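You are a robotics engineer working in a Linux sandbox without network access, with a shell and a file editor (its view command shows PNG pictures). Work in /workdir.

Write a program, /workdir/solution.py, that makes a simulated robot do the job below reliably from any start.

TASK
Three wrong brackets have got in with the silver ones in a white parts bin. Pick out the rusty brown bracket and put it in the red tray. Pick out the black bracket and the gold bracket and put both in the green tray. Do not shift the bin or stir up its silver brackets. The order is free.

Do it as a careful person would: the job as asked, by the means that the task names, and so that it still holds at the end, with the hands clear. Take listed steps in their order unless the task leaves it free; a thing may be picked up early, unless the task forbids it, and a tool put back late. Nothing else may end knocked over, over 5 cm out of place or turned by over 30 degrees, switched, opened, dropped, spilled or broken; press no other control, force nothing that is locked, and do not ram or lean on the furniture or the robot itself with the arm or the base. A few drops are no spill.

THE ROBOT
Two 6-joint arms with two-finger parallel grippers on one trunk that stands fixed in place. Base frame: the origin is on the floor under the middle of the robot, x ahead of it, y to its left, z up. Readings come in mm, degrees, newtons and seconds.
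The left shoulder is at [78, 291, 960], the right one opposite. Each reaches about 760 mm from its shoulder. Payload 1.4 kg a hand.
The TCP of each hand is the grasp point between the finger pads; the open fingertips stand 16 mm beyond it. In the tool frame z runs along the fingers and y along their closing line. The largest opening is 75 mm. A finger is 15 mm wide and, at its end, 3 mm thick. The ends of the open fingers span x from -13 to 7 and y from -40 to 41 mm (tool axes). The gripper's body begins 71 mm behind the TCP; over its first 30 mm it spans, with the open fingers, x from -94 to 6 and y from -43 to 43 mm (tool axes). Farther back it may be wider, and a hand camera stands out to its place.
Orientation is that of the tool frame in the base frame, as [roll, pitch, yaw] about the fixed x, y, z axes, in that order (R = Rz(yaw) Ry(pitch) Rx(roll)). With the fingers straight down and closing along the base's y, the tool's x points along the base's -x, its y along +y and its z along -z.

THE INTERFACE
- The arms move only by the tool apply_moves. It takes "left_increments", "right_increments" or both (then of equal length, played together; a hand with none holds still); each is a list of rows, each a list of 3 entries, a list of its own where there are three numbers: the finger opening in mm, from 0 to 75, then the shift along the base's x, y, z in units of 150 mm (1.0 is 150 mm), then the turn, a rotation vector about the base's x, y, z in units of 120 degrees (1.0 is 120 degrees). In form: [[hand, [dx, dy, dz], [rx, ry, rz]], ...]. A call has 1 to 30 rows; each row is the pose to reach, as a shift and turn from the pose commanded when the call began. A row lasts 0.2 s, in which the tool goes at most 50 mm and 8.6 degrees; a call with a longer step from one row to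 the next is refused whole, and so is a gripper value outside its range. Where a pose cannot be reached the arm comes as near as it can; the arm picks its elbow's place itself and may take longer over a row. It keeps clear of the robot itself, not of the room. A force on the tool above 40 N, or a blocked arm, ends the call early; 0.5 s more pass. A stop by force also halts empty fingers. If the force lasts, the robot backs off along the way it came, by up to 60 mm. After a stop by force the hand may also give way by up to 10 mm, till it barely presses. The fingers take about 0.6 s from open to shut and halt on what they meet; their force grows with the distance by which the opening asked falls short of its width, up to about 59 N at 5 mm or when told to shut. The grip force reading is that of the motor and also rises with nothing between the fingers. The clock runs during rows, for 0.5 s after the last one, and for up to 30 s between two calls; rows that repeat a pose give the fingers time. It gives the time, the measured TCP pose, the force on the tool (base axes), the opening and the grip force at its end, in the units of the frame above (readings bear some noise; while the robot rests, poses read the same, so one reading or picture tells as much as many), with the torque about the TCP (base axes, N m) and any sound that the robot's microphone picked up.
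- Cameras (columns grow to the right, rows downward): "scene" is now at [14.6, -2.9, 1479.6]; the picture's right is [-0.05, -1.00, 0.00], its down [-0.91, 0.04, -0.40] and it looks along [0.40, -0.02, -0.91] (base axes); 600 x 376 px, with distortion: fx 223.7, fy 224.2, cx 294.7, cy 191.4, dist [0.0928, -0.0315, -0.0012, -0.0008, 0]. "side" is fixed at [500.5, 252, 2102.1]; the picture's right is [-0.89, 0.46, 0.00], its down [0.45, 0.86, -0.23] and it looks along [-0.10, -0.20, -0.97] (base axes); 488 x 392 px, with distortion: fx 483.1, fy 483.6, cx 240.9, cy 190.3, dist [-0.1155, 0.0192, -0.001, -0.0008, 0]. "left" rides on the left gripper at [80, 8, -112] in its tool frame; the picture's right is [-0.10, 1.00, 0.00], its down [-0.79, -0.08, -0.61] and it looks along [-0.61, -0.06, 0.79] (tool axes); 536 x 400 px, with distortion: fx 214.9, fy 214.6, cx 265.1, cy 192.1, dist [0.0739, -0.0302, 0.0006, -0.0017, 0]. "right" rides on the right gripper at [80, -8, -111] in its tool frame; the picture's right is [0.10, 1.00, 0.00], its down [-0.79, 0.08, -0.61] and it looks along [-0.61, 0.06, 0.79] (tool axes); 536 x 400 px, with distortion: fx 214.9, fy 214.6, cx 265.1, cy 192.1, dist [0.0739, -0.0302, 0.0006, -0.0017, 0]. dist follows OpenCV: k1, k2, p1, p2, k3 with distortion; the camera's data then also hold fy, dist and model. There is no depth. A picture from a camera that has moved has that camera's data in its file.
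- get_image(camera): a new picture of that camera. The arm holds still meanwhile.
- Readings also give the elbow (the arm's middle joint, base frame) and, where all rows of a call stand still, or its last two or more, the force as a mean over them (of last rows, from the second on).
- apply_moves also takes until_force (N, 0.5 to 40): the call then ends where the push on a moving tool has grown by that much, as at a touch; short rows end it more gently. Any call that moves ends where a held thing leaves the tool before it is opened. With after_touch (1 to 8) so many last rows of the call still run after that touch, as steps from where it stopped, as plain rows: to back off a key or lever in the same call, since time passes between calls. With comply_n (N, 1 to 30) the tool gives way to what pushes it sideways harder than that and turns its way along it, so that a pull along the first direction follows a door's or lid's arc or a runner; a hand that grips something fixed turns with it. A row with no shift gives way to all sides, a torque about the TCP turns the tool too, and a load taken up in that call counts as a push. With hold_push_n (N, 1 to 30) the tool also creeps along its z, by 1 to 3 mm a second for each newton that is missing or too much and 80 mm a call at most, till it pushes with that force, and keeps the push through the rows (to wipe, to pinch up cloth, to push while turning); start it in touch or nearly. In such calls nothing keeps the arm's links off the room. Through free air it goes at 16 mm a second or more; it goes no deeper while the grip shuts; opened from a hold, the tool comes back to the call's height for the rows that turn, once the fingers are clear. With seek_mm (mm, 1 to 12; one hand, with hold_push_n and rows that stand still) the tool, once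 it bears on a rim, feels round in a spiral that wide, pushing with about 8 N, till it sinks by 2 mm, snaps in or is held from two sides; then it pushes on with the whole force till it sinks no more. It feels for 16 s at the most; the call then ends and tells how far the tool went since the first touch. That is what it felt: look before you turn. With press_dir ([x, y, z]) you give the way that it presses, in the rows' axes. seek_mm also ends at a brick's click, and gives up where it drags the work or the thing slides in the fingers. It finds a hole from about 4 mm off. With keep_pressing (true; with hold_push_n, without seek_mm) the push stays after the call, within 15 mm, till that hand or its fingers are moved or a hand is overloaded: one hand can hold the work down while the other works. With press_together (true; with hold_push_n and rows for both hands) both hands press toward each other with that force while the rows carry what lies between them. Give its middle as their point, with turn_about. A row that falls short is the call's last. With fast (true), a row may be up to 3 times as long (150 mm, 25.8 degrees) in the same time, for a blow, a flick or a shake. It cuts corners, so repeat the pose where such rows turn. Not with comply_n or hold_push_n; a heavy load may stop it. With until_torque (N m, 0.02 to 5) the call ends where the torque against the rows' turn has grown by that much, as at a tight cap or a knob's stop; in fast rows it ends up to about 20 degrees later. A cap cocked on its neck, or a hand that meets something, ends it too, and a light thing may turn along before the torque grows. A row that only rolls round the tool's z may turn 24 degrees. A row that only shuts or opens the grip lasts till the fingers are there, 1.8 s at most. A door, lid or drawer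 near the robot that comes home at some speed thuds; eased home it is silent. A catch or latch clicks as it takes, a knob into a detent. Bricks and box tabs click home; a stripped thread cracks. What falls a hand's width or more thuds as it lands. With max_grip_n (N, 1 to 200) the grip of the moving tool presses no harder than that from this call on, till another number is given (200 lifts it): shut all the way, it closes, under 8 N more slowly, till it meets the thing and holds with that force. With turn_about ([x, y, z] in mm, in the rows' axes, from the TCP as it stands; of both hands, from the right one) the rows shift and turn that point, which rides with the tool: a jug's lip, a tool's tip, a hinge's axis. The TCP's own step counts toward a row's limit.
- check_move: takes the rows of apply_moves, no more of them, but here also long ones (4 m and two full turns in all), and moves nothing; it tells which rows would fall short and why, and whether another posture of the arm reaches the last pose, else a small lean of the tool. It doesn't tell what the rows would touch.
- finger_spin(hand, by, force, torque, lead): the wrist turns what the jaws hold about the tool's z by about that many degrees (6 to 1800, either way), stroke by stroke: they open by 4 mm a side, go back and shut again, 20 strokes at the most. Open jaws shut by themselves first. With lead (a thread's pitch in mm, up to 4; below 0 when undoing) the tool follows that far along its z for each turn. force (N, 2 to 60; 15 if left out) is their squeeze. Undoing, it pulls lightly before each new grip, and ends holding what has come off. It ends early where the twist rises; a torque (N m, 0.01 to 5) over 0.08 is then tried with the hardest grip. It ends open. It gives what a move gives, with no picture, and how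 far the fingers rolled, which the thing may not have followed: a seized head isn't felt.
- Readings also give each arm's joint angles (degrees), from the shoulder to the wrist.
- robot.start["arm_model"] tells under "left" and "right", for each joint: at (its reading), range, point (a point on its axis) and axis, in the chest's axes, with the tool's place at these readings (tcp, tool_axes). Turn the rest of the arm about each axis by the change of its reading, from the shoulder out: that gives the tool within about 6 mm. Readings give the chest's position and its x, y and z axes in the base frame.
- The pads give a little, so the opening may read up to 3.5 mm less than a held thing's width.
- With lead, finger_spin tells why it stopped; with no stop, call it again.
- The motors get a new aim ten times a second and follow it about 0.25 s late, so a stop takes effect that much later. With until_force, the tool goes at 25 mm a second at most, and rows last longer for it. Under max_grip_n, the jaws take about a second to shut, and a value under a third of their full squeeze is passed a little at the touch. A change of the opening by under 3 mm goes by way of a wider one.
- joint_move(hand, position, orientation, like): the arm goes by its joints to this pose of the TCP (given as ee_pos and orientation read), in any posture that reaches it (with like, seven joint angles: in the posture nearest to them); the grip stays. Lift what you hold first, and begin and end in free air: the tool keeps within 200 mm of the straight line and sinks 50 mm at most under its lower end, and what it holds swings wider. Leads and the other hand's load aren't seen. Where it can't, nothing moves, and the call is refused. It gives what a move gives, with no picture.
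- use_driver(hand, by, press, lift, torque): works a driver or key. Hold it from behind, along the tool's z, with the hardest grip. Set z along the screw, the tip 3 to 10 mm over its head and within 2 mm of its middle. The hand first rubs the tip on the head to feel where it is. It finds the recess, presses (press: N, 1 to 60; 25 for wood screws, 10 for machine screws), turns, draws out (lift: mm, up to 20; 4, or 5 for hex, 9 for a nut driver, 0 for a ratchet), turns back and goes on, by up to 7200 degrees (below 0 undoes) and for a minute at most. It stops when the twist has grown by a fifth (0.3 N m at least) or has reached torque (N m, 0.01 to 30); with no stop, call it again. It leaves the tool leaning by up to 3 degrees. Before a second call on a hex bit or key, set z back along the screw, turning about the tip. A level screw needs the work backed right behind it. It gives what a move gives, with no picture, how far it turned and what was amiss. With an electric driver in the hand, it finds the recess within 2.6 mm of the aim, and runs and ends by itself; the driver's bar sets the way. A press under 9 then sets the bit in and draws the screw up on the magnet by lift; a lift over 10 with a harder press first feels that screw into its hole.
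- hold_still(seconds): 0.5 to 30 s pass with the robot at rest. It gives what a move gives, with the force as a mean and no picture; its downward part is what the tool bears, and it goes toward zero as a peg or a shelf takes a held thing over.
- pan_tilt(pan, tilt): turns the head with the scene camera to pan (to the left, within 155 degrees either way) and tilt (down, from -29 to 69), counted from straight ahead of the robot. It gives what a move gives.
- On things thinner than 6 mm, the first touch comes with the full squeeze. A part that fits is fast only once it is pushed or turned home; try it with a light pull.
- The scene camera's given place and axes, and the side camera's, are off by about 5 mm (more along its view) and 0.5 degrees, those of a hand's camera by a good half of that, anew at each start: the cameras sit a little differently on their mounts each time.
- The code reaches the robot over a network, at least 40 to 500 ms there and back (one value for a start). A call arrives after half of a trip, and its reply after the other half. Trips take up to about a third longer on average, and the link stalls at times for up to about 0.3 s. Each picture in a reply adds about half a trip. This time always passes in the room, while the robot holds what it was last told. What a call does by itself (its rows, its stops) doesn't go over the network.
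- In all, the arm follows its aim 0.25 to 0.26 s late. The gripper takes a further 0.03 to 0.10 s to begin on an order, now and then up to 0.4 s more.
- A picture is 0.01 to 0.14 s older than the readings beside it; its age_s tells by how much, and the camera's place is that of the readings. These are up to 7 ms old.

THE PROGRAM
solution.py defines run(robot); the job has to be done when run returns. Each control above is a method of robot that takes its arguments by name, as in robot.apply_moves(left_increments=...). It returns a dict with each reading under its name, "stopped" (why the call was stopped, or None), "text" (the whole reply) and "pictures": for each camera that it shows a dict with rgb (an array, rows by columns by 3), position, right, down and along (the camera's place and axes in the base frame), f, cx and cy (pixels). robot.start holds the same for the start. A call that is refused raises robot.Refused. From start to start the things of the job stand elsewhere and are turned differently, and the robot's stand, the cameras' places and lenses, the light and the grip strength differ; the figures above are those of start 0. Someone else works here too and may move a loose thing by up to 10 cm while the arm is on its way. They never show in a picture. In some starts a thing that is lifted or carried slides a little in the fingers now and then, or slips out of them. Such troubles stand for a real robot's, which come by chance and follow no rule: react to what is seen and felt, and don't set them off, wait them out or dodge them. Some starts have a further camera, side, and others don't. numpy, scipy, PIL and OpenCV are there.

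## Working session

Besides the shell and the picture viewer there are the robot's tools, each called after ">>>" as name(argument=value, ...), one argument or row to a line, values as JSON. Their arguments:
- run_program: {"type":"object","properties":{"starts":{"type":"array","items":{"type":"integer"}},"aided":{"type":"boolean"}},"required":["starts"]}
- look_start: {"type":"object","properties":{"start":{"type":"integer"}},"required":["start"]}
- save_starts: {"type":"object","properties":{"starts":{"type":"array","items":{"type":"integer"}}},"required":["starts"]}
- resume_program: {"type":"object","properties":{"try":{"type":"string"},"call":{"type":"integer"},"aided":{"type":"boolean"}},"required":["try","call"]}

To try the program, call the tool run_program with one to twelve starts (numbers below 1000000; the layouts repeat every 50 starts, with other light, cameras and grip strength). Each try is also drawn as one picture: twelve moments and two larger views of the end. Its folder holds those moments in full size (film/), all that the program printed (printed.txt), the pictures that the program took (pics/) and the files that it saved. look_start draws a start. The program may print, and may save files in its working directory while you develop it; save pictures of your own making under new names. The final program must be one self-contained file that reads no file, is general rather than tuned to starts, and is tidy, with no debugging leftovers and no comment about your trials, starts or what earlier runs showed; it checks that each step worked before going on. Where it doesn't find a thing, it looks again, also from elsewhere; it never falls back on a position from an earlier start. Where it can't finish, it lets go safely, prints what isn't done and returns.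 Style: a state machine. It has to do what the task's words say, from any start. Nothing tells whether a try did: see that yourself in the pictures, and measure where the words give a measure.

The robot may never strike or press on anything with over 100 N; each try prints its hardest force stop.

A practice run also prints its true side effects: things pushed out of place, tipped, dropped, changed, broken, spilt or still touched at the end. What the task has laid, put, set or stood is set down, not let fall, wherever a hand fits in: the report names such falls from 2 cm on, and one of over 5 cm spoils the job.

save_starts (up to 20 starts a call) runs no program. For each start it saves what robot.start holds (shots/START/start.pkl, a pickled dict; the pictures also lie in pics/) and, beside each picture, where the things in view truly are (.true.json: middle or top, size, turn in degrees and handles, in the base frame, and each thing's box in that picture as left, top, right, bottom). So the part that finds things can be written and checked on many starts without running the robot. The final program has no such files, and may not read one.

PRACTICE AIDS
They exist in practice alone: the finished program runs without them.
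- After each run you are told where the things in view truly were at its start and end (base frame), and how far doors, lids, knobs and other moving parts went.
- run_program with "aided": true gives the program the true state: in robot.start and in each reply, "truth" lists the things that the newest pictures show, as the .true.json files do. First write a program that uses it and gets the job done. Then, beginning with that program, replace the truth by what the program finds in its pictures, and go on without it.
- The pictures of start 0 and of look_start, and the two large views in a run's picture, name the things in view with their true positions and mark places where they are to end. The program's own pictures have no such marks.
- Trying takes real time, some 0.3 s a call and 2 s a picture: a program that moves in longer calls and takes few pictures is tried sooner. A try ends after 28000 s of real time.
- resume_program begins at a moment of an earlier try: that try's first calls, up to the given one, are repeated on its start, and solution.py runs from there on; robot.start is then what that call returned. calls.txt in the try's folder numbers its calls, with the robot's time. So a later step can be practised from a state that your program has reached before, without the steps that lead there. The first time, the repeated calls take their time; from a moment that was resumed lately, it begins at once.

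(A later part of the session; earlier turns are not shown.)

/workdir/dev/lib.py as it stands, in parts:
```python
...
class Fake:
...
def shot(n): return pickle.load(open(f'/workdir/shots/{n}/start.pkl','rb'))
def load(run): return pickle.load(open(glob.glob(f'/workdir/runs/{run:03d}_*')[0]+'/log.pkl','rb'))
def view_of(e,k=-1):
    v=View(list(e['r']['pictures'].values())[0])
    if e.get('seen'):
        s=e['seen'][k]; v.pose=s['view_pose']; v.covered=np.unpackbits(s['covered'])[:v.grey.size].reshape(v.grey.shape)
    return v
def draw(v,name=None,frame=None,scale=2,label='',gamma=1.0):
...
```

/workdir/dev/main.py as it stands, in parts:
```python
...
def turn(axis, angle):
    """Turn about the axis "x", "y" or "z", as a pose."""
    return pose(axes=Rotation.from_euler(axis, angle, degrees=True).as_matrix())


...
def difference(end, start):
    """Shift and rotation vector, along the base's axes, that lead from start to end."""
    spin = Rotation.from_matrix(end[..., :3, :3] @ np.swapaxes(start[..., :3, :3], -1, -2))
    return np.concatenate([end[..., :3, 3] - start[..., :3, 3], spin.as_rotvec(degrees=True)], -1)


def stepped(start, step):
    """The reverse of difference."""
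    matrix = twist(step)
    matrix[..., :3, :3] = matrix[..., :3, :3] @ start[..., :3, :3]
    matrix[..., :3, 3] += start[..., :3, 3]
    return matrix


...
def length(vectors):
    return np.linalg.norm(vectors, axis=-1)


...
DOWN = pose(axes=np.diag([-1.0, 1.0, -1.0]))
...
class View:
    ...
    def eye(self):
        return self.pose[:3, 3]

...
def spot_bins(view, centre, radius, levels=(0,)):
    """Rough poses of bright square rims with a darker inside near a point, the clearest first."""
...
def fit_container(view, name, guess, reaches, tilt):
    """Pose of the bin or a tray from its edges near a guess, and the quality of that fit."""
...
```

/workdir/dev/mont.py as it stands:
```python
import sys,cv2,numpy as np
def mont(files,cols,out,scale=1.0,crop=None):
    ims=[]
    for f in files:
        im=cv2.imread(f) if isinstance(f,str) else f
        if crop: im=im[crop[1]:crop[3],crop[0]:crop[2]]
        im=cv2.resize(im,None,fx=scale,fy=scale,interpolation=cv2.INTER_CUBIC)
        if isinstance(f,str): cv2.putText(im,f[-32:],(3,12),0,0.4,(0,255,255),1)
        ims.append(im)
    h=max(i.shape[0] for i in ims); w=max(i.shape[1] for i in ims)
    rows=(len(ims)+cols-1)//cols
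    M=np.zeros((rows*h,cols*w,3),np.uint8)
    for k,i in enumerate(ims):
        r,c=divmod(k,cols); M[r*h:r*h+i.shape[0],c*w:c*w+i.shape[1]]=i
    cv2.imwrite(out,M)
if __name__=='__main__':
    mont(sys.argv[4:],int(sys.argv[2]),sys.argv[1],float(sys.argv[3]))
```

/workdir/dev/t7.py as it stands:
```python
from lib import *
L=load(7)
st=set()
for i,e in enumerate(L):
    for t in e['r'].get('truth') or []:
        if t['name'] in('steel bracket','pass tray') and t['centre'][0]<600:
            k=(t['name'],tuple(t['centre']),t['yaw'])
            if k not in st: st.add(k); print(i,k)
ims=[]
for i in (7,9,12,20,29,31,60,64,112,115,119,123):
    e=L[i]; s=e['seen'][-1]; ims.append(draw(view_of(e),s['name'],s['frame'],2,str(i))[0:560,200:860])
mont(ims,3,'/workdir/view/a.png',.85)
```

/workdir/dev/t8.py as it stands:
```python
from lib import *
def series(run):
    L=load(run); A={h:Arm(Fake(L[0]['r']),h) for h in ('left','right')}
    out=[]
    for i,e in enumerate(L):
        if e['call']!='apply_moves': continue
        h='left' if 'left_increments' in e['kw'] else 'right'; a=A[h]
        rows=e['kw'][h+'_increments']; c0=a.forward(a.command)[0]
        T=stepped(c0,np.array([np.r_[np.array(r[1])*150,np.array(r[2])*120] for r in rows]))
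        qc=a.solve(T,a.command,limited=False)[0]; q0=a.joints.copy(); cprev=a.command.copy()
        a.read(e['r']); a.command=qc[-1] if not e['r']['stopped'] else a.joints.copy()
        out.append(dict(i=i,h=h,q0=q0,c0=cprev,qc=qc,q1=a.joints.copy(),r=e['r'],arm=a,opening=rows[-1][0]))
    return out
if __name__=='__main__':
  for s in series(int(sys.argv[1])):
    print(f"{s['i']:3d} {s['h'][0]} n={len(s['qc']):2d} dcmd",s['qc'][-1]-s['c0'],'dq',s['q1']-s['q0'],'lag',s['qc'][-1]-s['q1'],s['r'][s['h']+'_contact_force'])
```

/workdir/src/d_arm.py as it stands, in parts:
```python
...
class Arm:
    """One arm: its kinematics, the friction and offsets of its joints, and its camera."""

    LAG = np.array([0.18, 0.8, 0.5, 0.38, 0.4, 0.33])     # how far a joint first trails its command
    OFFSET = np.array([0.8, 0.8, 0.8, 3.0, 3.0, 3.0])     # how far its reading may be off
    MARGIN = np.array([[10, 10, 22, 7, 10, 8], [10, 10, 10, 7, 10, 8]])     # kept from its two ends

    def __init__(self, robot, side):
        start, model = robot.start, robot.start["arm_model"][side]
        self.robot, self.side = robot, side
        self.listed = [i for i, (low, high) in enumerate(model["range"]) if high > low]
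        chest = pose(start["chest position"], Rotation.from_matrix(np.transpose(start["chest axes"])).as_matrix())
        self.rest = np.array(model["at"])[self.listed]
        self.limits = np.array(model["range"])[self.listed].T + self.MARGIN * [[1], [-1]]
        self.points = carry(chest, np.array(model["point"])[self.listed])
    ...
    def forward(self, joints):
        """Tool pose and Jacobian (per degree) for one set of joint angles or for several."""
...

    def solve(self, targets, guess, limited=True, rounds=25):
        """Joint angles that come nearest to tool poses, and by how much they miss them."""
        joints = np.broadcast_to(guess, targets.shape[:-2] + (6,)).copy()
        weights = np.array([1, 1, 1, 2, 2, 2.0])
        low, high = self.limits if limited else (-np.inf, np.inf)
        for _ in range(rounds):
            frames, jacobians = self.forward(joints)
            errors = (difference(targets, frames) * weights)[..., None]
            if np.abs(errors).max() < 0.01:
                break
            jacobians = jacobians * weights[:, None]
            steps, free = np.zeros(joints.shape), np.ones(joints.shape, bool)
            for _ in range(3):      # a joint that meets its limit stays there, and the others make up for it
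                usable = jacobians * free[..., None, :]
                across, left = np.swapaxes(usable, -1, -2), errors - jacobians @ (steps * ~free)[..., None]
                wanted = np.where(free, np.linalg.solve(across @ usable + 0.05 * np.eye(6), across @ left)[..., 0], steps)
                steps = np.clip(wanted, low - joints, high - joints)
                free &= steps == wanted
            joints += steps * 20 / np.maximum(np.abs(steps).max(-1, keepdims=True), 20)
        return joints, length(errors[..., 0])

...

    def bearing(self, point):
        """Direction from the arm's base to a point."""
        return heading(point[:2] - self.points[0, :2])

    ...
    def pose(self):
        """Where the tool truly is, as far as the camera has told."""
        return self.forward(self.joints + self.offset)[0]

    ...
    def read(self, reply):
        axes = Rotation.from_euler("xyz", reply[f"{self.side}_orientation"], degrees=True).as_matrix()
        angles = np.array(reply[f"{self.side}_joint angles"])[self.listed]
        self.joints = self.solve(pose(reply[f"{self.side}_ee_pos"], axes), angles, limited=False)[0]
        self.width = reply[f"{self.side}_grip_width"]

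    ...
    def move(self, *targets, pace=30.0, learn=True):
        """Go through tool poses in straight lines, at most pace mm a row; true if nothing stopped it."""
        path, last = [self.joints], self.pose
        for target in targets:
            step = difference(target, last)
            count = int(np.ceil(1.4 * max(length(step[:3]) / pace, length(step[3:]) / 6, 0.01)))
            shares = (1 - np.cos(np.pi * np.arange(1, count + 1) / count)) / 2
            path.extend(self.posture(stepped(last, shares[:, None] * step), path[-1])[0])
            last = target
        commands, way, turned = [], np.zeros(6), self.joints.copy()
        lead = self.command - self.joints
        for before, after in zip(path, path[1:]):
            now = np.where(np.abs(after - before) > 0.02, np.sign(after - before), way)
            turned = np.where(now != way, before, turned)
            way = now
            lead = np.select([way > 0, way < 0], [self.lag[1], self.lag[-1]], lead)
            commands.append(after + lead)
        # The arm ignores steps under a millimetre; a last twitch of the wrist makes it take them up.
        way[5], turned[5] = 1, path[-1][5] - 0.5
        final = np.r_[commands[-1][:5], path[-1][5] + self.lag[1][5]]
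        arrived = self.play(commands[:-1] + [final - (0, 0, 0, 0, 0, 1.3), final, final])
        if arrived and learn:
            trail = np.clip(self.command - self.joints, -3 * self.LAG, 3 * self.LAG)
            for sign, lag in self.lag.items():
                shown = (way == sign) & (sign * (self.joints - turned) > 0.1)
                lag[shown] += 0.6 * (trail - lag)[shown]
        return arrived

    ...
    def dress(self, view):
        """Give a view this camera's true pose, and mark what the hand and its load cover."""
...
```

```bash
cd /workdir; python - <<'E'
s=open('src/d_arm.py').read()
old=s[s.index("    def solve(self"):s.index("    def bearing(self")]
new='''    def solve(self, targets, guess, limits=(-np.inf, np.inf)):
        """Joint angles that come nearest to tool poses, and by how much they miss them."""
        joints = np.clip(np.broadcast_to(guess, targets.shape[:-2] + (6,)), *limits)
        weights = np.array([1, 1, 1, 2, 2, 2.0])
        for _ in range(25):
            frames, jacobians = self.forward(joints)
            errors, jacobians = (difference(targets, frames) * weights)[..., None], jacobians * weights[:, None]
            steps, free = np.zeros(joints.shape), np.ones(joints.shape, bool)
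            for _ in range(3):      # a joint that meets its limit stays there, and the others make up for it
                usable, left = jacobians * free[..., None, :], errors - jacobians @ (steps * ~free)[..., None]
                across = np.swapaxes(usable, -1, -2)
                wanted = np.linalg.solve(across @ usable + 0.05 * np.eye(6), across @ left)[..., 0]
                wanted = np.where(free, wanted * 20 / np.maximum(np.abs(wanted).max(-1, keepdims=True), 20), steps)
                steps = np.clip(wanted, limits[0] - joints, limits[1] - joints)
                free &= steps == wanted
            joints = joints + steps
            if np.abs(steps).max() < 0.005:
                break
        return joints, length(errors[..., 0])

    def posture(self, targets, guess):
        """Joint readings at which the tool truly stands at these poses, or as near as it can."""
        return self.solve(targets, guess + self.offset, self.limits + self.offset)[0] - self.offset

    def reaches(self, targets):
        """Which poses the arm reaches with some way to spare in every joint."""
        return self.solve(targets, self.rest, self.limits + self.offset + self.SPARE * [[1], [-1]])[1] < 0.5

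'''
s=s.replace(old,new)
s=s.replace('''    MARGIN = np.array([[10, 10, 22, 7, 10, 8], [10, 10, 10, 7, 10, 8]])     # kept from its two ends
''','''    MARGIN = np.array([[5, 5, 20, 4, 5, 4], [5, 5, 5, 4, 5, 4]])    # always kept from its two ends
    SPARE = np.array([5, 5, 10, 4, 5, 5])                           # and, beyond that, in plans
''')
s=s.replace("angles, limited=False)[0]","angles)[0]")
s=s.replace("path.extend(self.posture(stepped(last, shares[:, None] * step), path[-1])[0])","path.extend(self.posture(stepped(last, shares[:, None] * step), path[-1]))")
open('src/d_arm.py','w').write(s)
E
sed -i 's/,limited=False//' dev/t8.py
cat > dev/t11.py <<'E'
from lib import *
s=shot(7); a=Arm(Fake(s),'right')
for tilt in (0,20,25,30,35):
  for z in (825,900,933):
    T=pose((521,47,z))@turn('y',-tilt)@DOWN
    q=a.posture(T,a.rest)
    print(tilt,z,q,difference(a.forward(q)[0],T),a.reaches(T))
E
python dev/t11.py; cat dev/t6.py; time python dev/t6.py
```

```text
0 825 [34.80 71.82 22.00 84.00 92.86 45.44] [-65.59 -44.04  18.14  -0.78  -3.51 -10.69] False
0 900 [34.39 64.72 22.00 84.00 91.30 43.22] [-57.47 -38.81   3.61   4.81  -8.05  -8.92] False
0 933 [34.24 61.52 22.00 84.00 90.76 42.79] [-55.65 -37.59  -1.91   7.18 -10.25  -8.61] False
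20 825 [ 37.90  74.32  22.00  63.71 102.05  35.79] [-2.74 -2.25 -0.73  2.34 -3.08  0.39] False
20 900 [ 37.91  66.29  22.00  67.79 102.02  35.39] [-5.27 -4.35 -2.44  4.62 -6.19  0.77] False
20 933 [ 39.08  60.74  22.00  84.00 106.00  46.52] [-54.09 -35.97   3.23  -1.10  -0.56  -9.50] False
25 825 [ 38.86  74.40  22.00  62.97 105.35  36.02] [-0.45 -0.39 -0.12  0.39 -0.51  0.10] False
25 900 [ 38.86  66.35  22.00  67.05 105.27  35.40] [-2.98 -2.58 -1.41  2.66 -3.57  0.69] False
25 933 [ 38.87  62.89  22.00  68.15 105.25  35.03] [-4.40 -3.82 -2.48  3.97 -5.42  1.03] False
30 825 [ 39.83  65.24  41.19  49.65 108.67  35.83] [-0.00 -0.00 -0.00  0.00 -0.00  0.00] True
30 900 [ 39.83  66.47  22.00  66.29 108.63  35.55] [-0.81 -0.74 -0.39  0.74 -0.99  0.26] False
30 933 [ 39.83  63.01  22.00  67.38 108.57  35.04] [-2.23 -2.03 -1.28  2.04 -2.80  0.72] False
35 825 [ 40.82  59.48  53.87  38.72 112.02  35.27] [-0.00 -0.00 -0.00  0.00 -0.00  0.00] True
35 900 [ 40.82  58.75  38.17  55.15 112.02  35.27] [-0.00 -0.00 -0.00  0.00 -0.00  0.00] True
35 933 [ 40.82  63.18  22.00  66.58 112.00  35.19] [-0.18 -0.17 -0.10  0.16 -0.23  0.07] False
from lib import *
from truths import truth
import time
for n in (0,5,8,10,15,17,28,39,44,37,14,24):
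    s=shot(n); T={t['name']:t for t in truth(n) if t['centre'][0]<900}
    job=Job(Fake(s))
    b=T['white parts bin']; job.places={'bin':pose((*b['centre'][:2],846))@turn('z',b['yaw']+90)}
    for name,tn in (('red','reject tray'),('green','pass tray')): job.places[name]=pose((*T[tn]['centre'][:2],808))@turn('z',T[tn]['yaw'])
    for colour,tn in (('rusty','rusty bracket'),('black','black bracket'),('gold','yellow zinc bracket')):
        job.sorted=set(DESTINATION)-{colour}; job.use=lambda a:setattr(job,'arm',a); job.choose(); arm=job.arm
        B=pose((*T[tn]['centre'][:2],824.5))@turn('z',T[tn]['yaw'])
        t=time.time(); g=plan_grip(arm,B,job.places); t=time.time()-t
        def ang(tool): return Rotation.from_matrix(tool[:3,:3]@DOWN[:3,:3]).as_euler('ZYX',degrees=True).round()
        if g is None: print(n,colour,arm.side,'no grip'); continue
        name=DESTINATION[colour]
        r=plan_release(arm,g,B,name,job.places,[[{"rusty": 0, "black": -19, "gold": 19}[colour],0,-TRAY.depth]])
        print(n,colour,arm.side,round(t,1),g.opening,round(g.merit,1),ang(B@g.relative),(B@g.relative)[:3,3],None if r is None else (ang(job.places[name]@r),(job.places[name]@r)[:3,3]))
        if colour!='gold':
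          arm.width=23
          for nm,d in (('bin',(260,300)),('bin',(130,150,175,200)),(name,(130,150,175,200))):
            job.travel=lambda tg: print('      look',nm,ang(tg),tg[:3,3],'eye',carry(inverse(job.places[nm]),[(tg@arm.mount)[:3,3]])[0])
            job.look_into(nm,d)
0 rusty right 0.8 23.0 6.0 [  0.00 -20.00   0.00] [424.11  47.00 839.23] (array([ 12.00, -20.00,   0.00]), array([ 426.15, -223.39,  802.73]))
      look bin [ -7.00 -14.00  14.00] [425.46 -13.26 971.01] eye [-130.90  -52.79  206.55]
      look bin [-6.00 -7.00  7.00] [457.80  12.03 888.57] eye [-86.50 -17.61 139.31]
      look red [57.00 -7.00 -7.00] [ 438.51 -180.30  888.55] eye [-49.94 -24.74 178.78]
0 black left 0.7 23.0 6.0 [  0.00 -20.00   0.00] [424.11  20.00 839.23] (array([ 20.00, -20.00,  -0.00]), array([400.12, 240.78, 802.73]))
      look bin [ 11.00 -14.00 -14.00] [424.52  50.43 968.27] eye [-133.36   43.43  207.12]
      look bin [10.00 -7.00 -7.00] [445.33  29.44 907.16] eye [-99.42  12.99 161.25]
      look green [ -7.00 -10.00  -0.00] [427.40 248.67 888.46] eye [ 42.64  43.53 177.19]
0 gold left 0.8 23.0 6.0 [  0.00 -20.00   0.00] [424.11  -7.00 839.23] (array([-35.00, -20.00,  -0.00]), array([378.55, 273.65, 802.73]))
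5 rusty right 0.8 23.0 4.5 [  0.00 -35.00   0.00] [519.56  47.00 838.92] (array([ 28.00, -35.00,  -0.00]), array([ 442.29, -215.99,  802.42]))
      look bin [-44.00  -7.00  29.00] [477.64 -32.68 989.43] eye [-179.47  -32.71  226.36]
      look bin [ -1.00 -26.00  16.00] [541.96  -1.36 918.66] eye [-125.67  -57.18  132.90]
      look red [-18.00  -9.00   5.00] [ 484.60 -228.74  888.78] eye [ 52.17 -27.78 177.77]
5 black left 0.8 23.0 5.5 [  0.00 -25.00   0.00] [522.58  20.00 839.26] (array([-26.00, -25.00,   0.00]), array([623.38, 186.42, 802.76]))
      look bin [ 32.00 -10.00 -17.00] [ 503.47   54.24 1001.47] eye [-153.06   15.76  245.74]
      look bin [ 17.00 -14.00 -14.00] [537.34  35.40 904.53] eye [-125.16   17.17  143.25]
      look green [-12.00 -40.00   0.00] [630.14 172.24 896.07] eye [-137.31  -55.08  121.28]
5 gold left 0.8 23.0 5.5 [  0.00 -25.00   0.00] [522.58  -7.00 839.26] (array([-28.00, -35.00,   0.00]), array([652.32, 165.88, 804.83]))
8 rusty right 0.8 23.0 4.5 [  0.00 -35.00   0.00] [519.56  47.00 838.92] (array([-19.00, -35.00,  -0.00]), array([ 467.90, -214.94,  802.42]))
      look bin [-44.00  -7.00  29.00] [478.03 -32.65 990.53] eye [-179.60  -31.04  226.48]
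      look bin [ -1.00 -26.00  16.00] [542.27  -1.22 919.87] eye [-126.41  -56.42  132.55]
      look red [-22.00 -26.00  16.00] [ 477.05 -240.27  895.42] eye [  57.87 -106.02  146.11]
8 black left 0.6 23.0 5.5 [  0.00 -25.00   0.00] [522.58  20.00 839.26] (array([-23.00, -25.00,  -0.00]), array([481.51, 245.11, 802.76]))
      look bin [ 32.00 -10.00 -17.00] [ 500.09   57.38 1003.77] eye [-152.12   18.30  246.12]
      look bin [  4.00 -26.00 -16.00] [541.81  43.73 919.86] eye [-128.06   50.62  133.25]
      look green [  9.00 -10.00  -3.00] [509.54 265.98 890.88] eye [ 44.75  39.23 177.64]
8 gold left 1.0 23.0 5.5 [  0.00 -25.00   0.00] [522.58  -7.00 839.26] (array([-34.00, -25.00,   0.00]), array([454.51, 272.12, 802.76]))
10 rusty right 0.8 23.0 4.5 [  0.00 -35.00   0.00] [519.56  47.00 838.92] (array([ 24.00, -35.00,   0.00]), array([ 460.14, -234.67,  802.42]))
      look bin [-44.00  -7.00  29.00] [475.42 -34.18 993.22] eye [-179.60  -33.87  226.10]
      look bin [ -1.00 -26.00  16.00] [539.80  -2.69 922.48] eye [-125.24  -57.84  133.01]
      look red [  9.00 -30.00   0.00] [ 465.58 -228.35  900.55] eye [ 25.21 118.91 145.53]
10 black left 0.7 23.0 5.5 [  0.00 -25.00   0.00] [522.58  20.00 839.26] (array([ -3.00, -25.00,   0.00]), array([551.58, 271.54, 802.76]))
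      look bin [ 32.00 -10.00 -17.00] [504.00  52.76 999.85] eye [-152.04   16.10  246.31]
      look bin [ 17.00 -14.00 -14.00] [537.18  34.00 902.66] eye [-124.54   17.27  143.74]
      look green [-21.00 -29.00   8.00] [538.83 252.41 892.53] eye [120.23 -11.66 146.10]
10 gold left 0.7 23.0 5.5 [  0.00 -25.00   0.00] [522.58  -7.00 839.26] (array([ -3.00, -25.00,   0.00]), array([513.60, 272.87, 802.76]))
15 rusty left 0.8 23.0 6.0 [  0.00 -20.00   0.00] [474.11  97.00 839.23] (array([-44.00, -20.00,   0.00]), array([451.63, -72.69, 802.73]))
      look bin [  4.00 -17.00 -10.00] [468.36  92.91 973.32] eye [-137.96   41.65  204.61]
      look bin [ 3.00 -9.00 -5.00] [504.85  74.41 890.50] eye [-88.19  16.20 138.49]
      look red [-26.00 -29.00  -8.00] [458.19 -66.70 898.45] eye [ -34.40 -116.39  145.67]
15 black left 0.7 23.0 6.0 [  0.00 -20.00   0.00] [474.11  70.00 839.23] (array([-20.00, -20.00,  -0.00]), array([554.11, 253.05, 802.73]))
      look bin [  4.00 -17.00 -10.00] [468.36  92.91 973.32] eye [-137.96   41.65  204.61]
      look bin [ 3.00 -9.00 -5.00] [504.85  74.41 890.50] eye [-88.19  16.20 138.49]
      look green [-21.00 -29.00   8.00] [558.62 252.52 897.26] eye [-29.92 116.82 146.26]
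15 gold left 0.8 23.0 6.0 [  0.00 -20.00   0.00] [474.11  43.00 839.23] (array([-16.00, -20.00,   0.00]), array([568.30, 288.15, 802.73]))
17 rusty right 0.7 23.0 6.0 [  0.00 -20.00   0.00] [474.11  -3.00 839.23] (array([  7.00, -20.00,   0.00]), array([ 432.12, -252.24,  802.73]))
      look bin [-15.00 -14.00  14.00] [474.16 -59.67 968.23] eye [-136.96  -35.02  206.41]
      look bin [ -0.00 -17.00  10.00] [506.14 -43.64 919.51] eye [-104.91  -40.16  153.67]
      look red [  7.00 -10.00   0.00] [ 472.49 -243.72  888.59] eye [-48.64  37.53 177.03]
17 black left 0.8 23.0 6.0 [  0.00 -20.00   0.00] [474.11 -30.00 839.23] (array([-21.00, -20.00,  -0.00]), array([502.27, 134.56, 802.73]))
      look bin [ 10.00 -14.00 -14.00] [477.09   0.41 972.80] eye [-132.50   46.29  207.06]
      look bin [ -5.00 -17.00 -10.00] [502.22 -22.16 890.45] eye [-105.05   44.91  120.76]
      look green [-21.00 -20.00   0.00] [535.27 106.93 897.87] eye [-84.96 -38.11 163.71]
17 gold left 0.8 23.0 5.5 [  0.00 -25.00   0.00] [472.58 -57.00 839.26] (array([-22.00, -25.00,   0.00]), array([526.80, 107.41, 802.76]))
28 rusty left 0.6 23.0 6.0 [ 45.00 -20.00  -0.00] [266.66 332.66 839.23] (array([-31.00, -20.00,  -0.00]), array([407.37,  93.97, 802.73]))
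      look bin [52.00  0.00  0.00] [315.80 345.29 977.30] eye [-66.15  -3.14 239.62]
      look bin [38.00  9.00  5.00] [325.16 339.61 908.95] eye [-45.94  -4.07 182.81]
      look red [15.00 -7.00 -7.00] [451.26 110.54 890.76] eye [ 46.68  33.17 178.33]
28 black left 0.5 23.0 6.0 [ 45.00 -20.00  -0.00] [285.66 313.66 839.23] (array([ 72.00, -20.00,   0.00]), array([144.32, 551.98, 802.73]))
      look bin [52.00  0.00  0.00] [315.80 345.29 977.30] eye [-66.15  -3.14 239.62]
      look bin [38.00  9.00  5.00] [325.16 339.61 908.95] eye [-45.94  -4.07 182.81]
      look green [118.00  -7.00  -7.00] [109.46 574.27 890.76] eye [ 50.41  27.17 178.33]
28 gold left 0.4 23.0 6.0 [ 45.00 -20.00  -0.00] [304.66 294.66 839.23] (array([ 73.00, -20.00,  -0.00]), array([126.53, 518.41, 802.73]))
39 rusty right 0.5 23.0 6.0 [-45.00 -20.00   0.00] [ 333.66 -266.66  839.23] (array([-53.00, -20.00,   0.00]), array([ 207.86, -497.48,  802.73]))
      look bin [-46.00   0.00   0.00] [ 340.68 -310.67  978.80] eye [-64.96  -6.31 239.88]
      look bin [-46.00   0.00   0.00] [ 341.60 -311.15  889.91] eye [-63.96  -6.00 150.98]
      look red [-68.00 -10.00   3.00] [ 222.80 -529.69  893.10] eye [-45.59  39.20 177.45]
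39 black right 0.7 23.0 6.0 [-45.00 -20.00   0.00] [ 313.66 -285.66  839.23] (array([ 28.00, -20.00,   0.00]), array([ 420.21, -108.51,  802.73]))
      look bin [-46.00   0.00   0.00] [ 340.68 -310.67  978.80] eye [-64.96  -6.31 239.88]
      look bin [-46.00   0.00   0.00] [ 341.60 -311.15  889.91] eye [-63.96  -6.00 150.98]
      look green [ 14.00 -10.00   3.00] [461.17 -80.15 893.10] eye [-44.77  40.14 177.45]
39 gold right 0.5 23.0 6.0 [-45.00 -20.00   0.00] [ 294.66 -304.66  839.23] (array([ 61.00, -20.00,   0.00]), array([435.20, -74.04, 802.73]))
44 rusty right 0.8 23.0 6.0 [  0.00 -20.00   0.00] [374.11  97.00 839.23] (array([ 28.00, -20.00,  -0.00]), array([ 310.32, -167.88,  802.73]))
      look bin [-14.00 -10.00  17.00] [383.37  29.72 970.73] eye [-121.55  -55.25  211.29]
      look bin [ 2.00 -7.00  7.00] [411.63  64.06 889.03] eye [-82.05 -30.21 139.79]
      look red [ 28.00 -10.00   0.00] [ 345.27 -145.14  891.94] eye [ 48.88 -34.97 177.46]
44 black left 0.8 23.0 6.0 [  0.00 -20.00   0.00] [374.11  70.00 839.23] (array([-30.00, -20.00,   0.00]), array([449.94, 195.46, 802.73]))
      look bin [11.00 -7.00 -7.00] [397.08  83.27 971.46] eye [-101.17   17.27  227.08]
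      look bin [-4.00  0.00  0.00] [408.50  66.99 905.42] eye [-72.97  12.00 174.03]
      look green [-12.00 -20.00   0.00] [480.58 199.97 892.27] eye [-15.00  91.70 163.81]
44 gold left 0.8 23.0 6.0 [  0.00 -20.00   0.00] [374.11  43.00 839.23] (array([-10.00, -20.00,   0.00]), array([464.56, 229.81, 802.73]))
37 rusty right 0.8 23.0 6.0 [  0.00 -20.00   0.00] [374.11  47.00 839.23] (array([ 37.00, -20.00,   0.00]), array([ 303.48, -117.14,  802.73]))
      look bin [-17.00  -5.00   9.00] [400.32   1.14 972.73] eye [-96.05 -17.42 229.18]
      look bin [-2.00 -7.00  7.00] [400.61  13.28 907.56] eye [-96.48 -27.00 161.30]
      look red [ 54.00 -29.00  -8.00] [294.72 -96.84 895.10] eye [ 48.17 110.97 145.97]
37 black left 0.8 23.0 6.0 [  0.00 -20.00   0.00] [374.11  20.00 839.23] (array([  9.00, -20.00,   0.00]), array([366.68, 269.19, 802.73]))
      look bin [ 6.00 -7.00 -7.00] [395.98  36.67 974.21] eye [-99.32  26.28 227.04]
      look bin [ 6.00 -7.00 -7.00] [396.95  29.62 908.44] eye [-98.36  19.23 161.28]
      look green [-19.00 -10.00   3.00] [419.04 258.99 889.27] eye [-44.73  40.32 177.42]
37 gold left 0.8 23.0 6.0 [  0.00 -20.00   0.00] [374.11  -7.00 839.23] (array([ 28.00, -20.00,  -0.00]), array([399.78, 287.61, 802.73]))
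14 rusty right 0.9 23.0 6.0 [  0.00 -20.00   0.00] [424.11  -3.00 839.23] (array([  8.00, -20.00,   0.00]), array([ 456.13, -242.27,  802.73]))
      look bin [-12.00 -14.00  14.00] [426.02 -58.07 968.96] eye [-134.67  -42.21  206.56]
      look bin [-11.00  -7.00   7.00] [447.43 -37.11 907.40] eye [-100.09  -12.13  160.93]
      look red [  8.00 -20.00   0.00] [ 478.97 -232.71  893.91] eye [-16.55  91.94 163.55]
14 black left 0.8 23.0 6.0 [  0.00 -20.00   0.00] [424.11 -30.00 839.23] (array([-20.00, -20.00,   0.00]), array([547.32, 126.59, 802.73]))
      look bin [ 21.00 -10.00 -17.00] [428.08   6.09 971.30] eye [-128.26   38.38  211.08]
      look bin [  9.00 -21.00 -22.00] [446.83  -0.94 919.55] eye [-120.73   60.23  135.84]
      look green [-20.00 -30.00  -0.00] [564.23 107.03 899.67] eye [-114.17  -44.06  144.89]
14 gold left 0.9 23.0 6.0 [  0.00 -20.00   0.00] [424.11 -57.00 839.23] (array([-36.00, -20.00,   0.00]), array([575.37, 101.16, 802.73]))
24 rusty right 0.7 23.0 6.0 [  0.00 -20.00   0.00] [424.11  47.00 839.23] (array([ 11.00, -20.00,   0.00]), array([ 564.14, -203.36,  802.73]))
      look bin [ -7.00 -14.00  14.00] [429.36 -10.49 968.77] eye [-130.05  -52.88  207.04]
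      look bin [-6.00 -7.00  7.00] [448.75  11.95 907.12] eye [-98.20 -20.20 161.26]
      look red [ 11.00 -30.00  -0.00] [ 570.26 -196.42  896.25] eye [-115.44  -40.08  145.03]
24 black left 0.7 23.0 6.0 [  0.00 -20.00   0.00] [424.11  20.00 839.23] (array([  8.00, -20.00,   0.00]), array([358.98, 260.07, 802.73]))
      look bin [ 11.00 -14.00 -14.00] [424.93  53.40 965.26] eye [-133.47   46.12  206.51]
      look bin [10.00 -7.00 -7.00] [445.38  32.05 904.51] eye [-99.54  15.09 161.01]
      look green [ -8.00 -20.00   0.00] [362.96 254.18 891.34] eye [ 88.35 -28.84 163.80]
24 gold left 0.7 23.0 6.0 [  0.00 -20.00   0.00] [424.11  -7.00 839.23] (array([-10.00, -20.00,   0.00]), array([321.27, 256.00, 802.73]))
real	0m39.591s
user	0m37.328s
sys	0m0.990s
```

```bash
cd /workdir; python dev/t7.py >/dev/null; cat runs/007_start0/printed.txt | head -80
```

```text
[1 t=0.0] survey None None
[5 t=7.5] choose None None
[5 t=7.5] inspect rusty right
    7 bin q=0.70 moved [15.97  9.30  2.73] offset [-0.00  0.62  0.32 -2.44  1.16 -0.50]
    9 bin q=0.59 moved [-5.28 -0.27 -0.15] offset [-0.00  0.46  0.24 -2.12  1.09 -0.46]
[10 t=19.0] pick rusty right
    12 bin q=0.87 moved [-20.69  -4.11   0.85] offset [-0.00  0.31  0.27  1.17 -0.84 -0.74]
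    14 bin q=0.83 moved [-0.94  1.49  0.02] offset [-0.00  0.38  0.30  1.14 -0.96 -0.69]
steer bin 11.0 [ 0.71 -0.80 -1.50 -0.09  0.34 -0.27]
    16 bin q=0.78 moved [-0.15 -0.17  0.15] offset [-0.00  0.35  0.29  1.26 -0.96 -0.72]
steer bin 11.0 [-0.64 -0.40 -1.86 -0.06  0.31 -0.05]
    18 bin q=0.86 moved [0.29 0.11 0.01] offset [-0.00  0.39  0.31  1.19 -0.95 -0.70]
steer bin 11.0 [ 0.11  0.85  0.21  0.26 -0.00  0.02]
    20 bin q=0.80 moved [-0.06  0.88 -0.18] offset [-0.00  0.29  0.25  1.11 -1.03 -0.68]
steer bin 0 [ 0.33  1.67  5.13  0.68 -0.50  0.19]
    22 bin q=0.78 moved [ 0.86 -1.34 -0.11] offset [-0.00  0.31  0.27  1.14 -1.03 -0.68]
steer bin 0 [-0.58  0.47  0.97  0.15 -0.07  0.01]
closed 13.4
lifted 13.4
[25 t=35.0] deliver rusty right
    26 red q=0.98 moved [-6.46  6.25  2.91] offset [-0.00 -0.03 -0.02  1.91 -2.11 -0.03]
    29 red q=0.70 moved [1.88 1.02 0.17] offset [-0.00 -0.08 -0.06  1.64 -1.74 -0.17]
steer red 36 [ 0.29 -1.65  1.06 -0.00 -0.57 -0.01]
    31 red q=0.65 moved [-2.76  5.77  0.01] offset [-0.00 -0.20 -0.13  2.07 -3.20  0.35]
set [-1.56 -2.54  1.64  1.26  1.02 -0.02] 13.4
    35 red q=0.99 moved [ 2.04 -6.50 -0.24] offset [-0.00 -0.13 -0.08  2.13 -1.14  0.01]
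[36 t=52.7] choose rusty right
[37 t=57.4] inspect black left
    39 bin q=0.88 moved [-6.14 -5.94 -3.25] offset [-0.00  0.02  0.11  3.22  1.77 -0.23]
    41 bin q=0.89 moved [-0.93 -0.02 -0.06] offset [-0.00  0.07  0.14  3.36  1.93 -0.26]
[42 t=66.5] pick black left
    44 bin q=0.86 moved [-0.38  0.17 -0.03] offset [-0.00  0.07  0.15  3.52  1.76 -0.25]
    46 bin q=0.87 moved [ 0.65 -0.15  0.11] offset [-0.00  0.08  0.15  3.47  1.65 -0.20]
steer bin 11.0 [-1.36 -0.26  1.67 -0.28  0.11 -0.18]
    48 bin q=0.86 moved [0.37 0.94 0.21] offset [-0.00  0.08  0.16  3.52  1.69 -0.22]
steer bin 11.0 [ 0.52 -1.54  0.85 -0.45 -0.29 -0.02]
    50 bin q=0.85 moved [ 0.25  0.52 -0.05] offset [-0.00  0.08  0.16  3.52  1.71 -0.23]
steer bin 11.0 [-0.51 -0.34 -0.00 -0.08  0.01 -0.02]
    52 bin q=0.83 moved [-0.05  0.64 -0.05] offset [-0.00  0.05  0.14  3.67  1.76 -0.28]
steer bin 0 [-1.80  0.99  0.29  0.14  0.07  0.02]
closed 13.6
lifted 13.5
[55 t=80.2] deliver black left
    57 green q=0.95 moved [-11.97   8.53   0.38] offset [-0.00 -0.18 -0.06  3.25  1.63 -0.24]
    60 green q=0.59 moved [-0.95 -2.68 -0.01] offset [-0.00 -0.10  0.00  3.32  1.15 -0.11]
steer green 36 [-2.71  2.30 -2.29 -0.40  1.10  0.05]
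    62 green q=0.57 moved [-1.33 -1.95 -0.23] offset [-0.00 -0.17 -0.05  3.60  0.91 -0.10]
steer green 36 [ 0.12  2.22  1.12 -0.22  0.16  0.04]
    64 green q=0.50 moved [-0.51 -0.18 -0.16] offset [-0.00 -0.30 -0.12  3.99  0.75 -0.15]
set [-2.31  0.16  1.54  0.01  0.61 -0.26] 13.5
    68 green q=0.89 moved [-3.15 -4.11  0.82] offset [-0.00 -0.22 -0.06  4.34  0.39 -0.09]
[69 t=99.8] choose black left
[69 t=99.8] inspect gold left
    71 bin q=0.87 moved [-1.13 -1.98 -0.28] offset [-0.00  0.03  0.06  3.44  1.89 -0.35]
[72 t=104.8] pick gold left
    74 bin q=0.81 moved [0.98 0.06 0.22] offset [-0.00  0.17  0.15  3.41  1.71 -0.28]
    76 bin q=0.83 moved [-0.99  2.74 -0.20] offset [-0.00  0.23  0.19  3.91  1.78 -0.41]
steer bin 11.0 [-0.86 -1.18 -1.48  0.59  0.66 -0.13]
    78 bin q=0.80 moved [ 0.99 -0.60  0.22] offset [ 0.00  0.30  0.22  3.54  1.70 -0.29]
steer bin 11.0 [-0.96  1.67 -4.94  0.47  0.52 -0.19]
    80 bin q=0.84 moved [-1.31 -1.01 -0.21] offset [ 0.00  0.30  0.23  3.61  1.73 -0.31]
steer bin 11.0 [ 1.17 -0.05  3.87 -0.15 -0.26  0.10]
    82 bin q=0.85 moved [-0.06 -0.67 -0.06] offset [ 0.00  0.18  0.16  3.66  1.83 -0.37]
steer bin 11.0 [ 1.59 -0.61  1.63 -0.35 -0.45  0.07]
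[84 t=116.8] choose gold left
[84 t=116.8] inspect gold left
    86 bin q=0.87 moved [1.48 0.46 0.20] offset [ 0.00  0.05  0.07  3.36  1.88 -0.38]
[87 t=120.2] pick gold left
    89 bin q=0.81 moved [-0.56 -0.84 -0.09] offset [ 0.00  0.16  0.14  3.43  1.73 -0.34]
    91 bin q=0.84 moved [-1.27  0.73 -0.24] offset [ 0.00  0.20  0.17  3.72  1.81 -0.43]
steer bin 11.0 [-0.48  0.95 -1.38  0.26  0.80  0.50]
    93 bin q=0.81 moved [-0.33 -0.36  0.02] offset [ 0.00  0.30  0.23  3.70  1.76 -0.39]
steer bin 11.0 [-1.07  2.27 -5.41  0.21  0.45  0.24]
    95 bin q=0.85 moved [0.32 0.25 0.08] offset [ 0.00  0.29  0.22  3.61  1.82 -0.39]
steer bin 11.0 [ 0.60  0.19  2.45  0.11 -0.17  0.12]
    97 bin q=0.82 moved [-0.25  0.13 -0.20] offset [ 0.00  0.19  0.17  3.81  1.84 -0.46]
steer bin 11.0 [-0.10 -1.04 -0.54 -0.11  0.07 -0.02]
[99 t=131.6] choose gold left
[99 t=131.6] inspect gold left
    101 bin q=0.87 moved [2.17 0.41 0.33] offset [ 0.00  0.06  0.08  3.39  1.84 -0.46]
```

View /workdir/view/a.png

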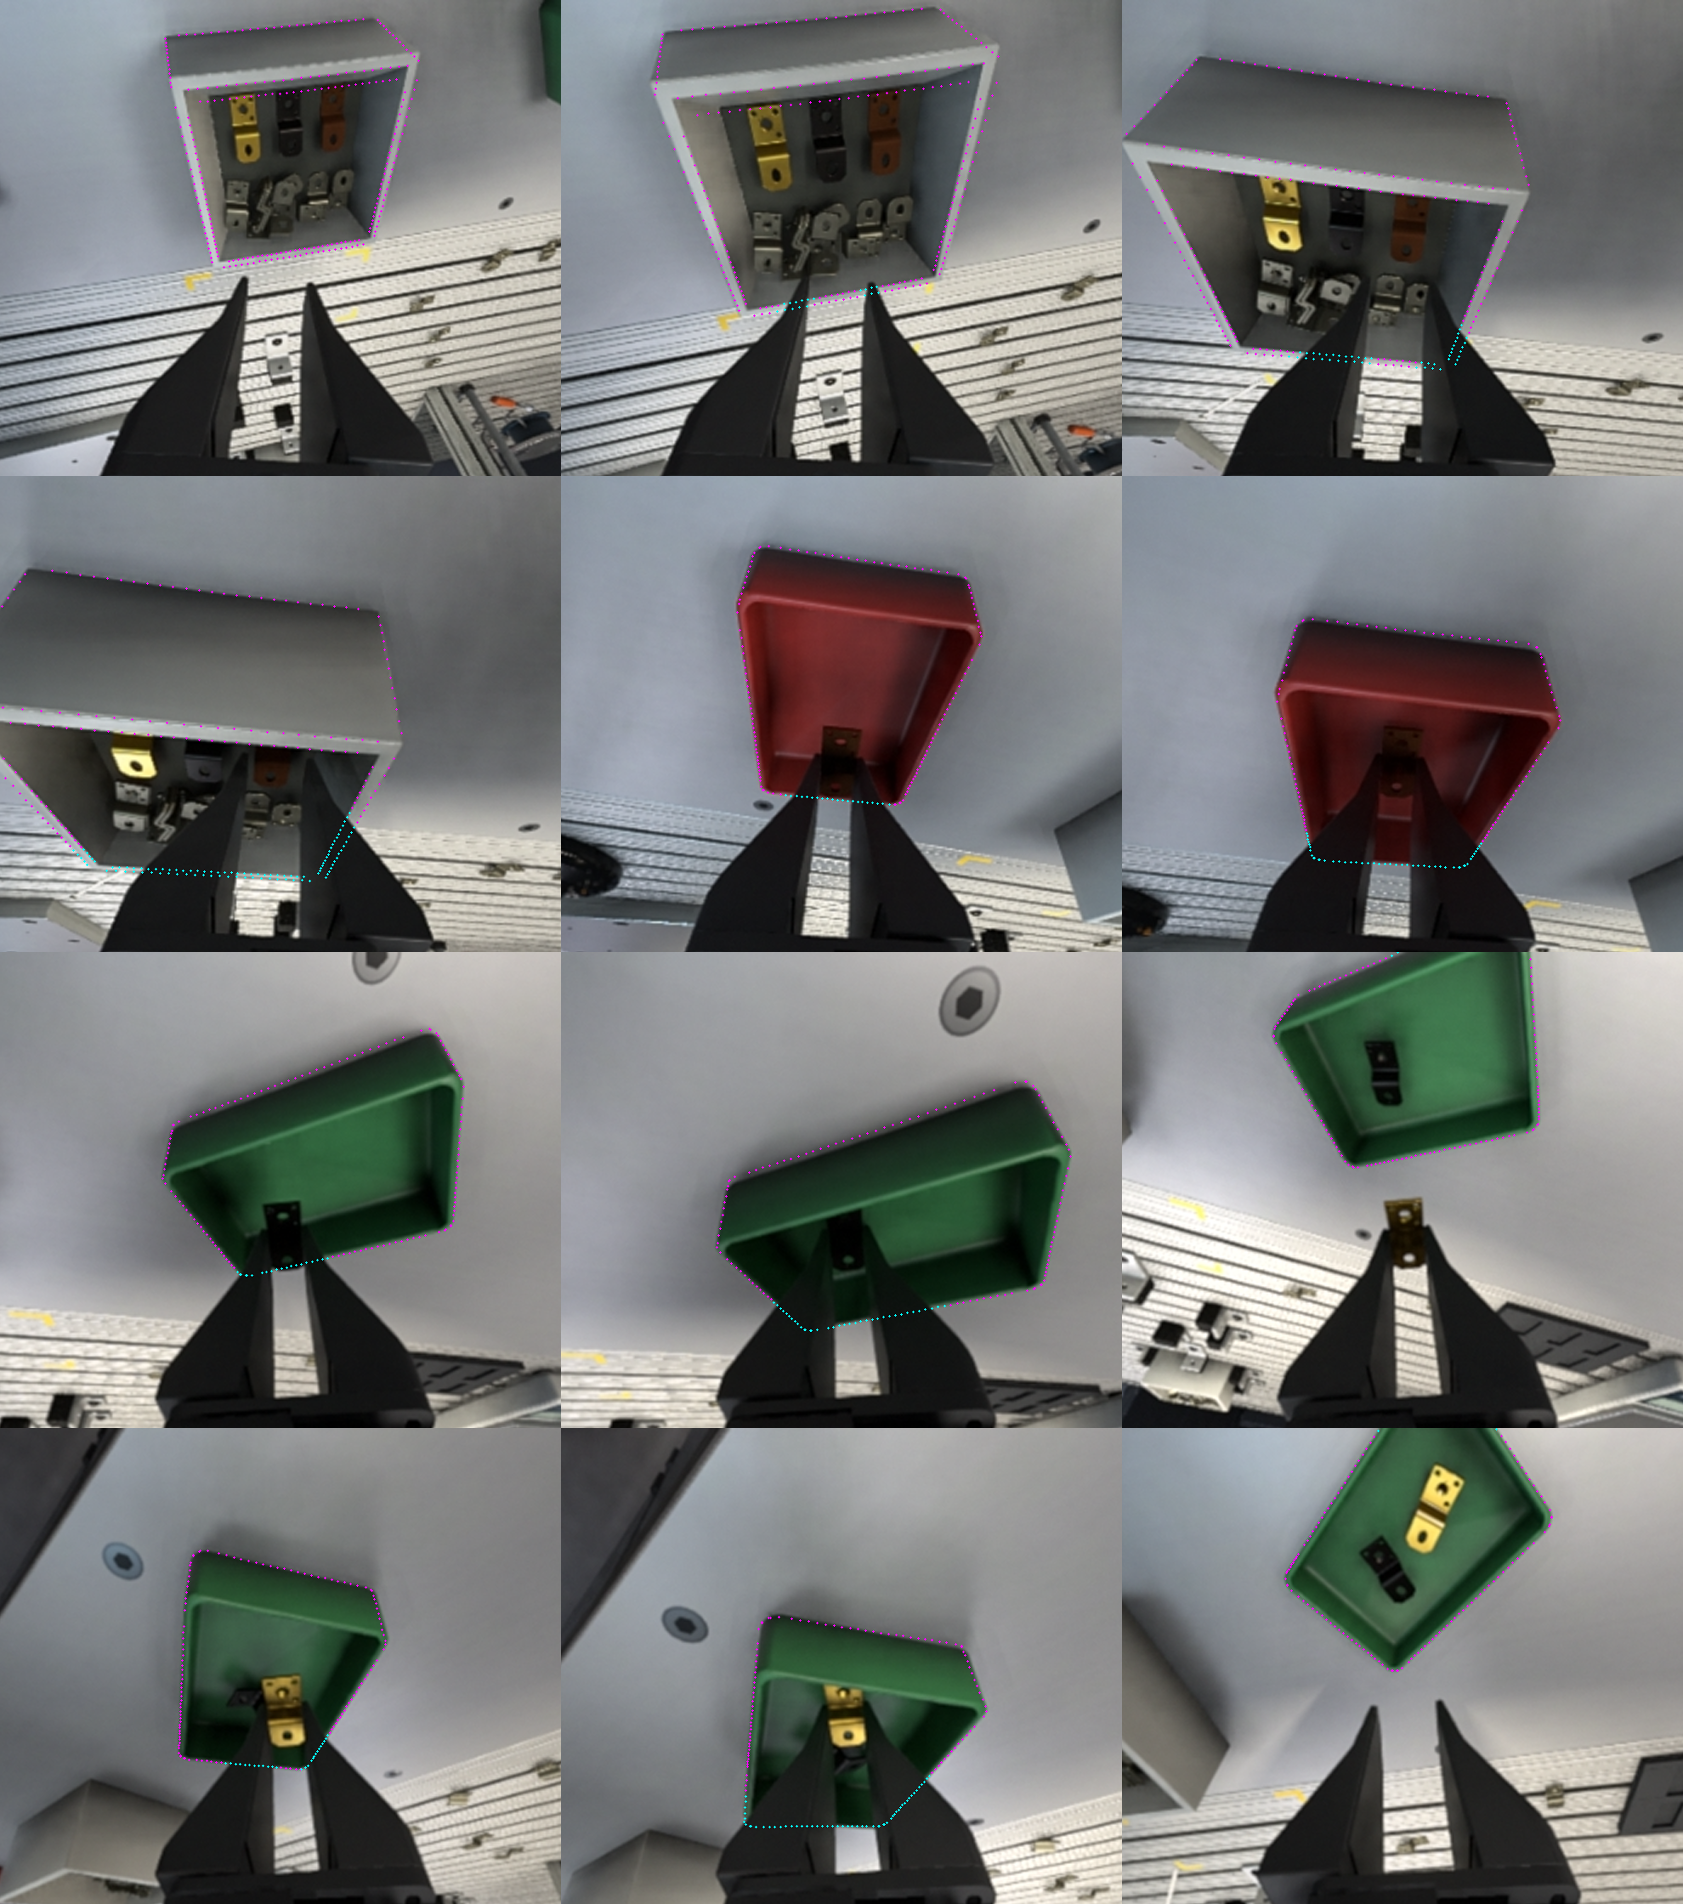

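```bash
cd /workdir; cat > dev/t12.py <<'E'
from lib import *
L=load(7)
a=Arm(Fake(L[0]['r']),'right')
ims=[]
for i in (7,9):
    e=L[i]; v=view_of(e); s=e['seen'][-1]
    a.read(L[i-1]['r']); a.offset=np.zeros(6); a.dress(v)
    g=pose((450,20,846.1))
    R=spot_bins(v,g[:3,3],130,(-20,0,20))
    for r in R:
        print('rough',difference(r,g))
        for reaches in ((12,8,5,3,2),(6,4,3,2),(4,3,2,2)):
          for yaw in (0,90):
            f,q=fit_container(v,'bin',r@turn('z',yaw),reaches,5)
            print('   ',reaches,yaw,round(q,2),difference(f,g))
    ims.append(draw(v,'bin',R[0],2)[0:560,200:860])
mont(ims,2,'/workdir/view/a.png',1)
E
python dev/t12.py
```

```text
rough [ 7.50 15.00  0.00  0.00  0.00  0.00]
    (12, 8, 5, 3, 2) 0 0.7 [ 6.76 10.57  4.28  0.21  1.97  2.61]
    (12, 8, 5, 3, 2) 90 0.56 [ 9.35 12.79 -5.13  0.80 -2.94 93.05]
    (6, 4, 3, 2) 0 0.53 [ 8.24 15.53 -4.67  0.76  0.99  2.76]
    (6, 4, 3, 2) 90 0.65 [ 9.41 19.39 -5.99  0.08 -2.17 93.01]
    (4, 3, 2, 2) 0 0.52 [ 8.23 15.54 -4.67  0.78  0.98  2.78]
    (4, 3, 2, 2) 90 0.65 [ 9.40 19.40 -5.97  0.06 -2.15 93.01]
rough [ 32.14  24.33 -20.00   0.00   0.00  30.00]
    (12, 8, 5, 3, 2) 0 0.19 [ 40.44  24.20 -32.17  10.66  -1.75  30.89]
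    (12, 8, 5, 3, 2) 90 0.17 [ 34.89  23.84 -30.22  10.46 -10.20 125.15]
    (6, 4, 3, 2) 0 0.18 [ 33.15  23.61 -22.80   6.25   0.58  27.65]
    (6, 4, 3, 2) 90 0.19 [ 33.83  26.39 -28.00   2.59  -2.13 120.89]
    (4, 3, 2, 2) 0 0.2 [ 32.74  24.92 -24.29   4.18   1.14  30.54]
    (4, 3, 2, 2) 90 0.19 [ 33.86  22.66 -23.74   6.67  -4.32 120.13]
rough [-19.93 -14.46  20.00   0.00   0.00  12.00]
    (12, 8, 5, 3, 2) 0 0.27 [-21.27   4.07  21.48  -9.73 -11.75   0.70]
    (12, 8, 5, 3, 2) 90 0.54 [-13.09   6.22   6.09 -12.04 -14.01  91.93]
    (6, 4, 3, 2) 0 0.14 [-15.55  -9.24  11.89  -9.10  -9.41   6.07]
    (6, 4, 3, 2) 90 0.26 [-14.72  -9.93  13.15 -12.28  -2.12  90.89]
    (4, 3, 2, 2) 0 0.15 [-13.27  -1.24  -1.46 -12.23  -8.53   5.53]
    (4, 3, 2, 2) 90 0.23 [-11.36   0.34   0.25 -22.58  -8.56  90.32]
rough [ 5.00 10.00  0.00  0.00  0.00  0.00]
    (12, 8, 5, 3, 2) 0 0.62 [ 3.74 10.56  3.61  0.40  0.40  2.62]
    (12, 8, 5, 3, 2) 90 0.47 [ 6.53 11.32 -2.95  0.99 -3.17 93.08]
    (6, 4, 3, 2) 0 0.62 [ 3.74 10.56  3.61  0.41  0.40  2.62]
    (6, 4, 3, 2) 90 0.47 [ 6.53 11.32 -2.95  1.00 -3.18 93.09]
    (4, 3, 2, 2) 0 0.62 [ 3.74 10.56  3.62  0.40  0.40  2.61]
    (4, 3, 2, 2) 90 0.46 [ 6.51 11.31 -2.88  0.94 -3.14 93.07]
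rough [-17.40  -1.83  20.00   0.00   0.00   6.00]
    (12, 8, 5, 3, 2) 0 0.19 [-18.56  -6.29  23.12   2.60   0.98   8.65]
    (12, 8, 5, 3, 2) 90 0.57 [-15.06   7.61  12.72  -3.34  -3.41  92.42]
    (6, 4, 3, 2) 0 0.41 [-14.09   1.88  17.03  -0.27  -2.70   2.33]
    (6, 4, 3, 2) 90 0.41 [-15.26   1.88  13.99  -2.91  -2.38  92.26]
    (4, 3, 2, 2) 0 0.44 [-13.05   7.14  12.50  -3.97  -3.83   1.63]
    (4, 3, 2, 2) 90 0.42 [-15.26   1.85  14.02  -2.89  -2.39  92.27]
rough [ 28.08  38.64 -20.00   0.00   0.00  60.00]
    (12, 8, 5, 3, 2) 0 0.2 [ 25.17  43.37 -26.85  -7.31  -5.39  61.33]
    (12, 8, 5, 3, 2) 90 0.18 [ 28.30  35.30 -23.17  -4.33   9.80 143.33]
    (6, 4, 3, 2) 0 0.17 [ 29.45  41.82 -25.44  -1.87  -0.82  61.42]
    (6, 4, 3, 2) 90 0.14 [ 26.79  37.98 -18.05   1.42   2.38 150.48]
    (4, 3, 2, 2) 0 0.19 [ 28.73  41.25 -23.22  -2.14  -0.90  61.59]
    (4, 3, 2, 2) 90 0.15 [ 27.35  37.54 -18.74  -0.02   1.25 150.54]
```

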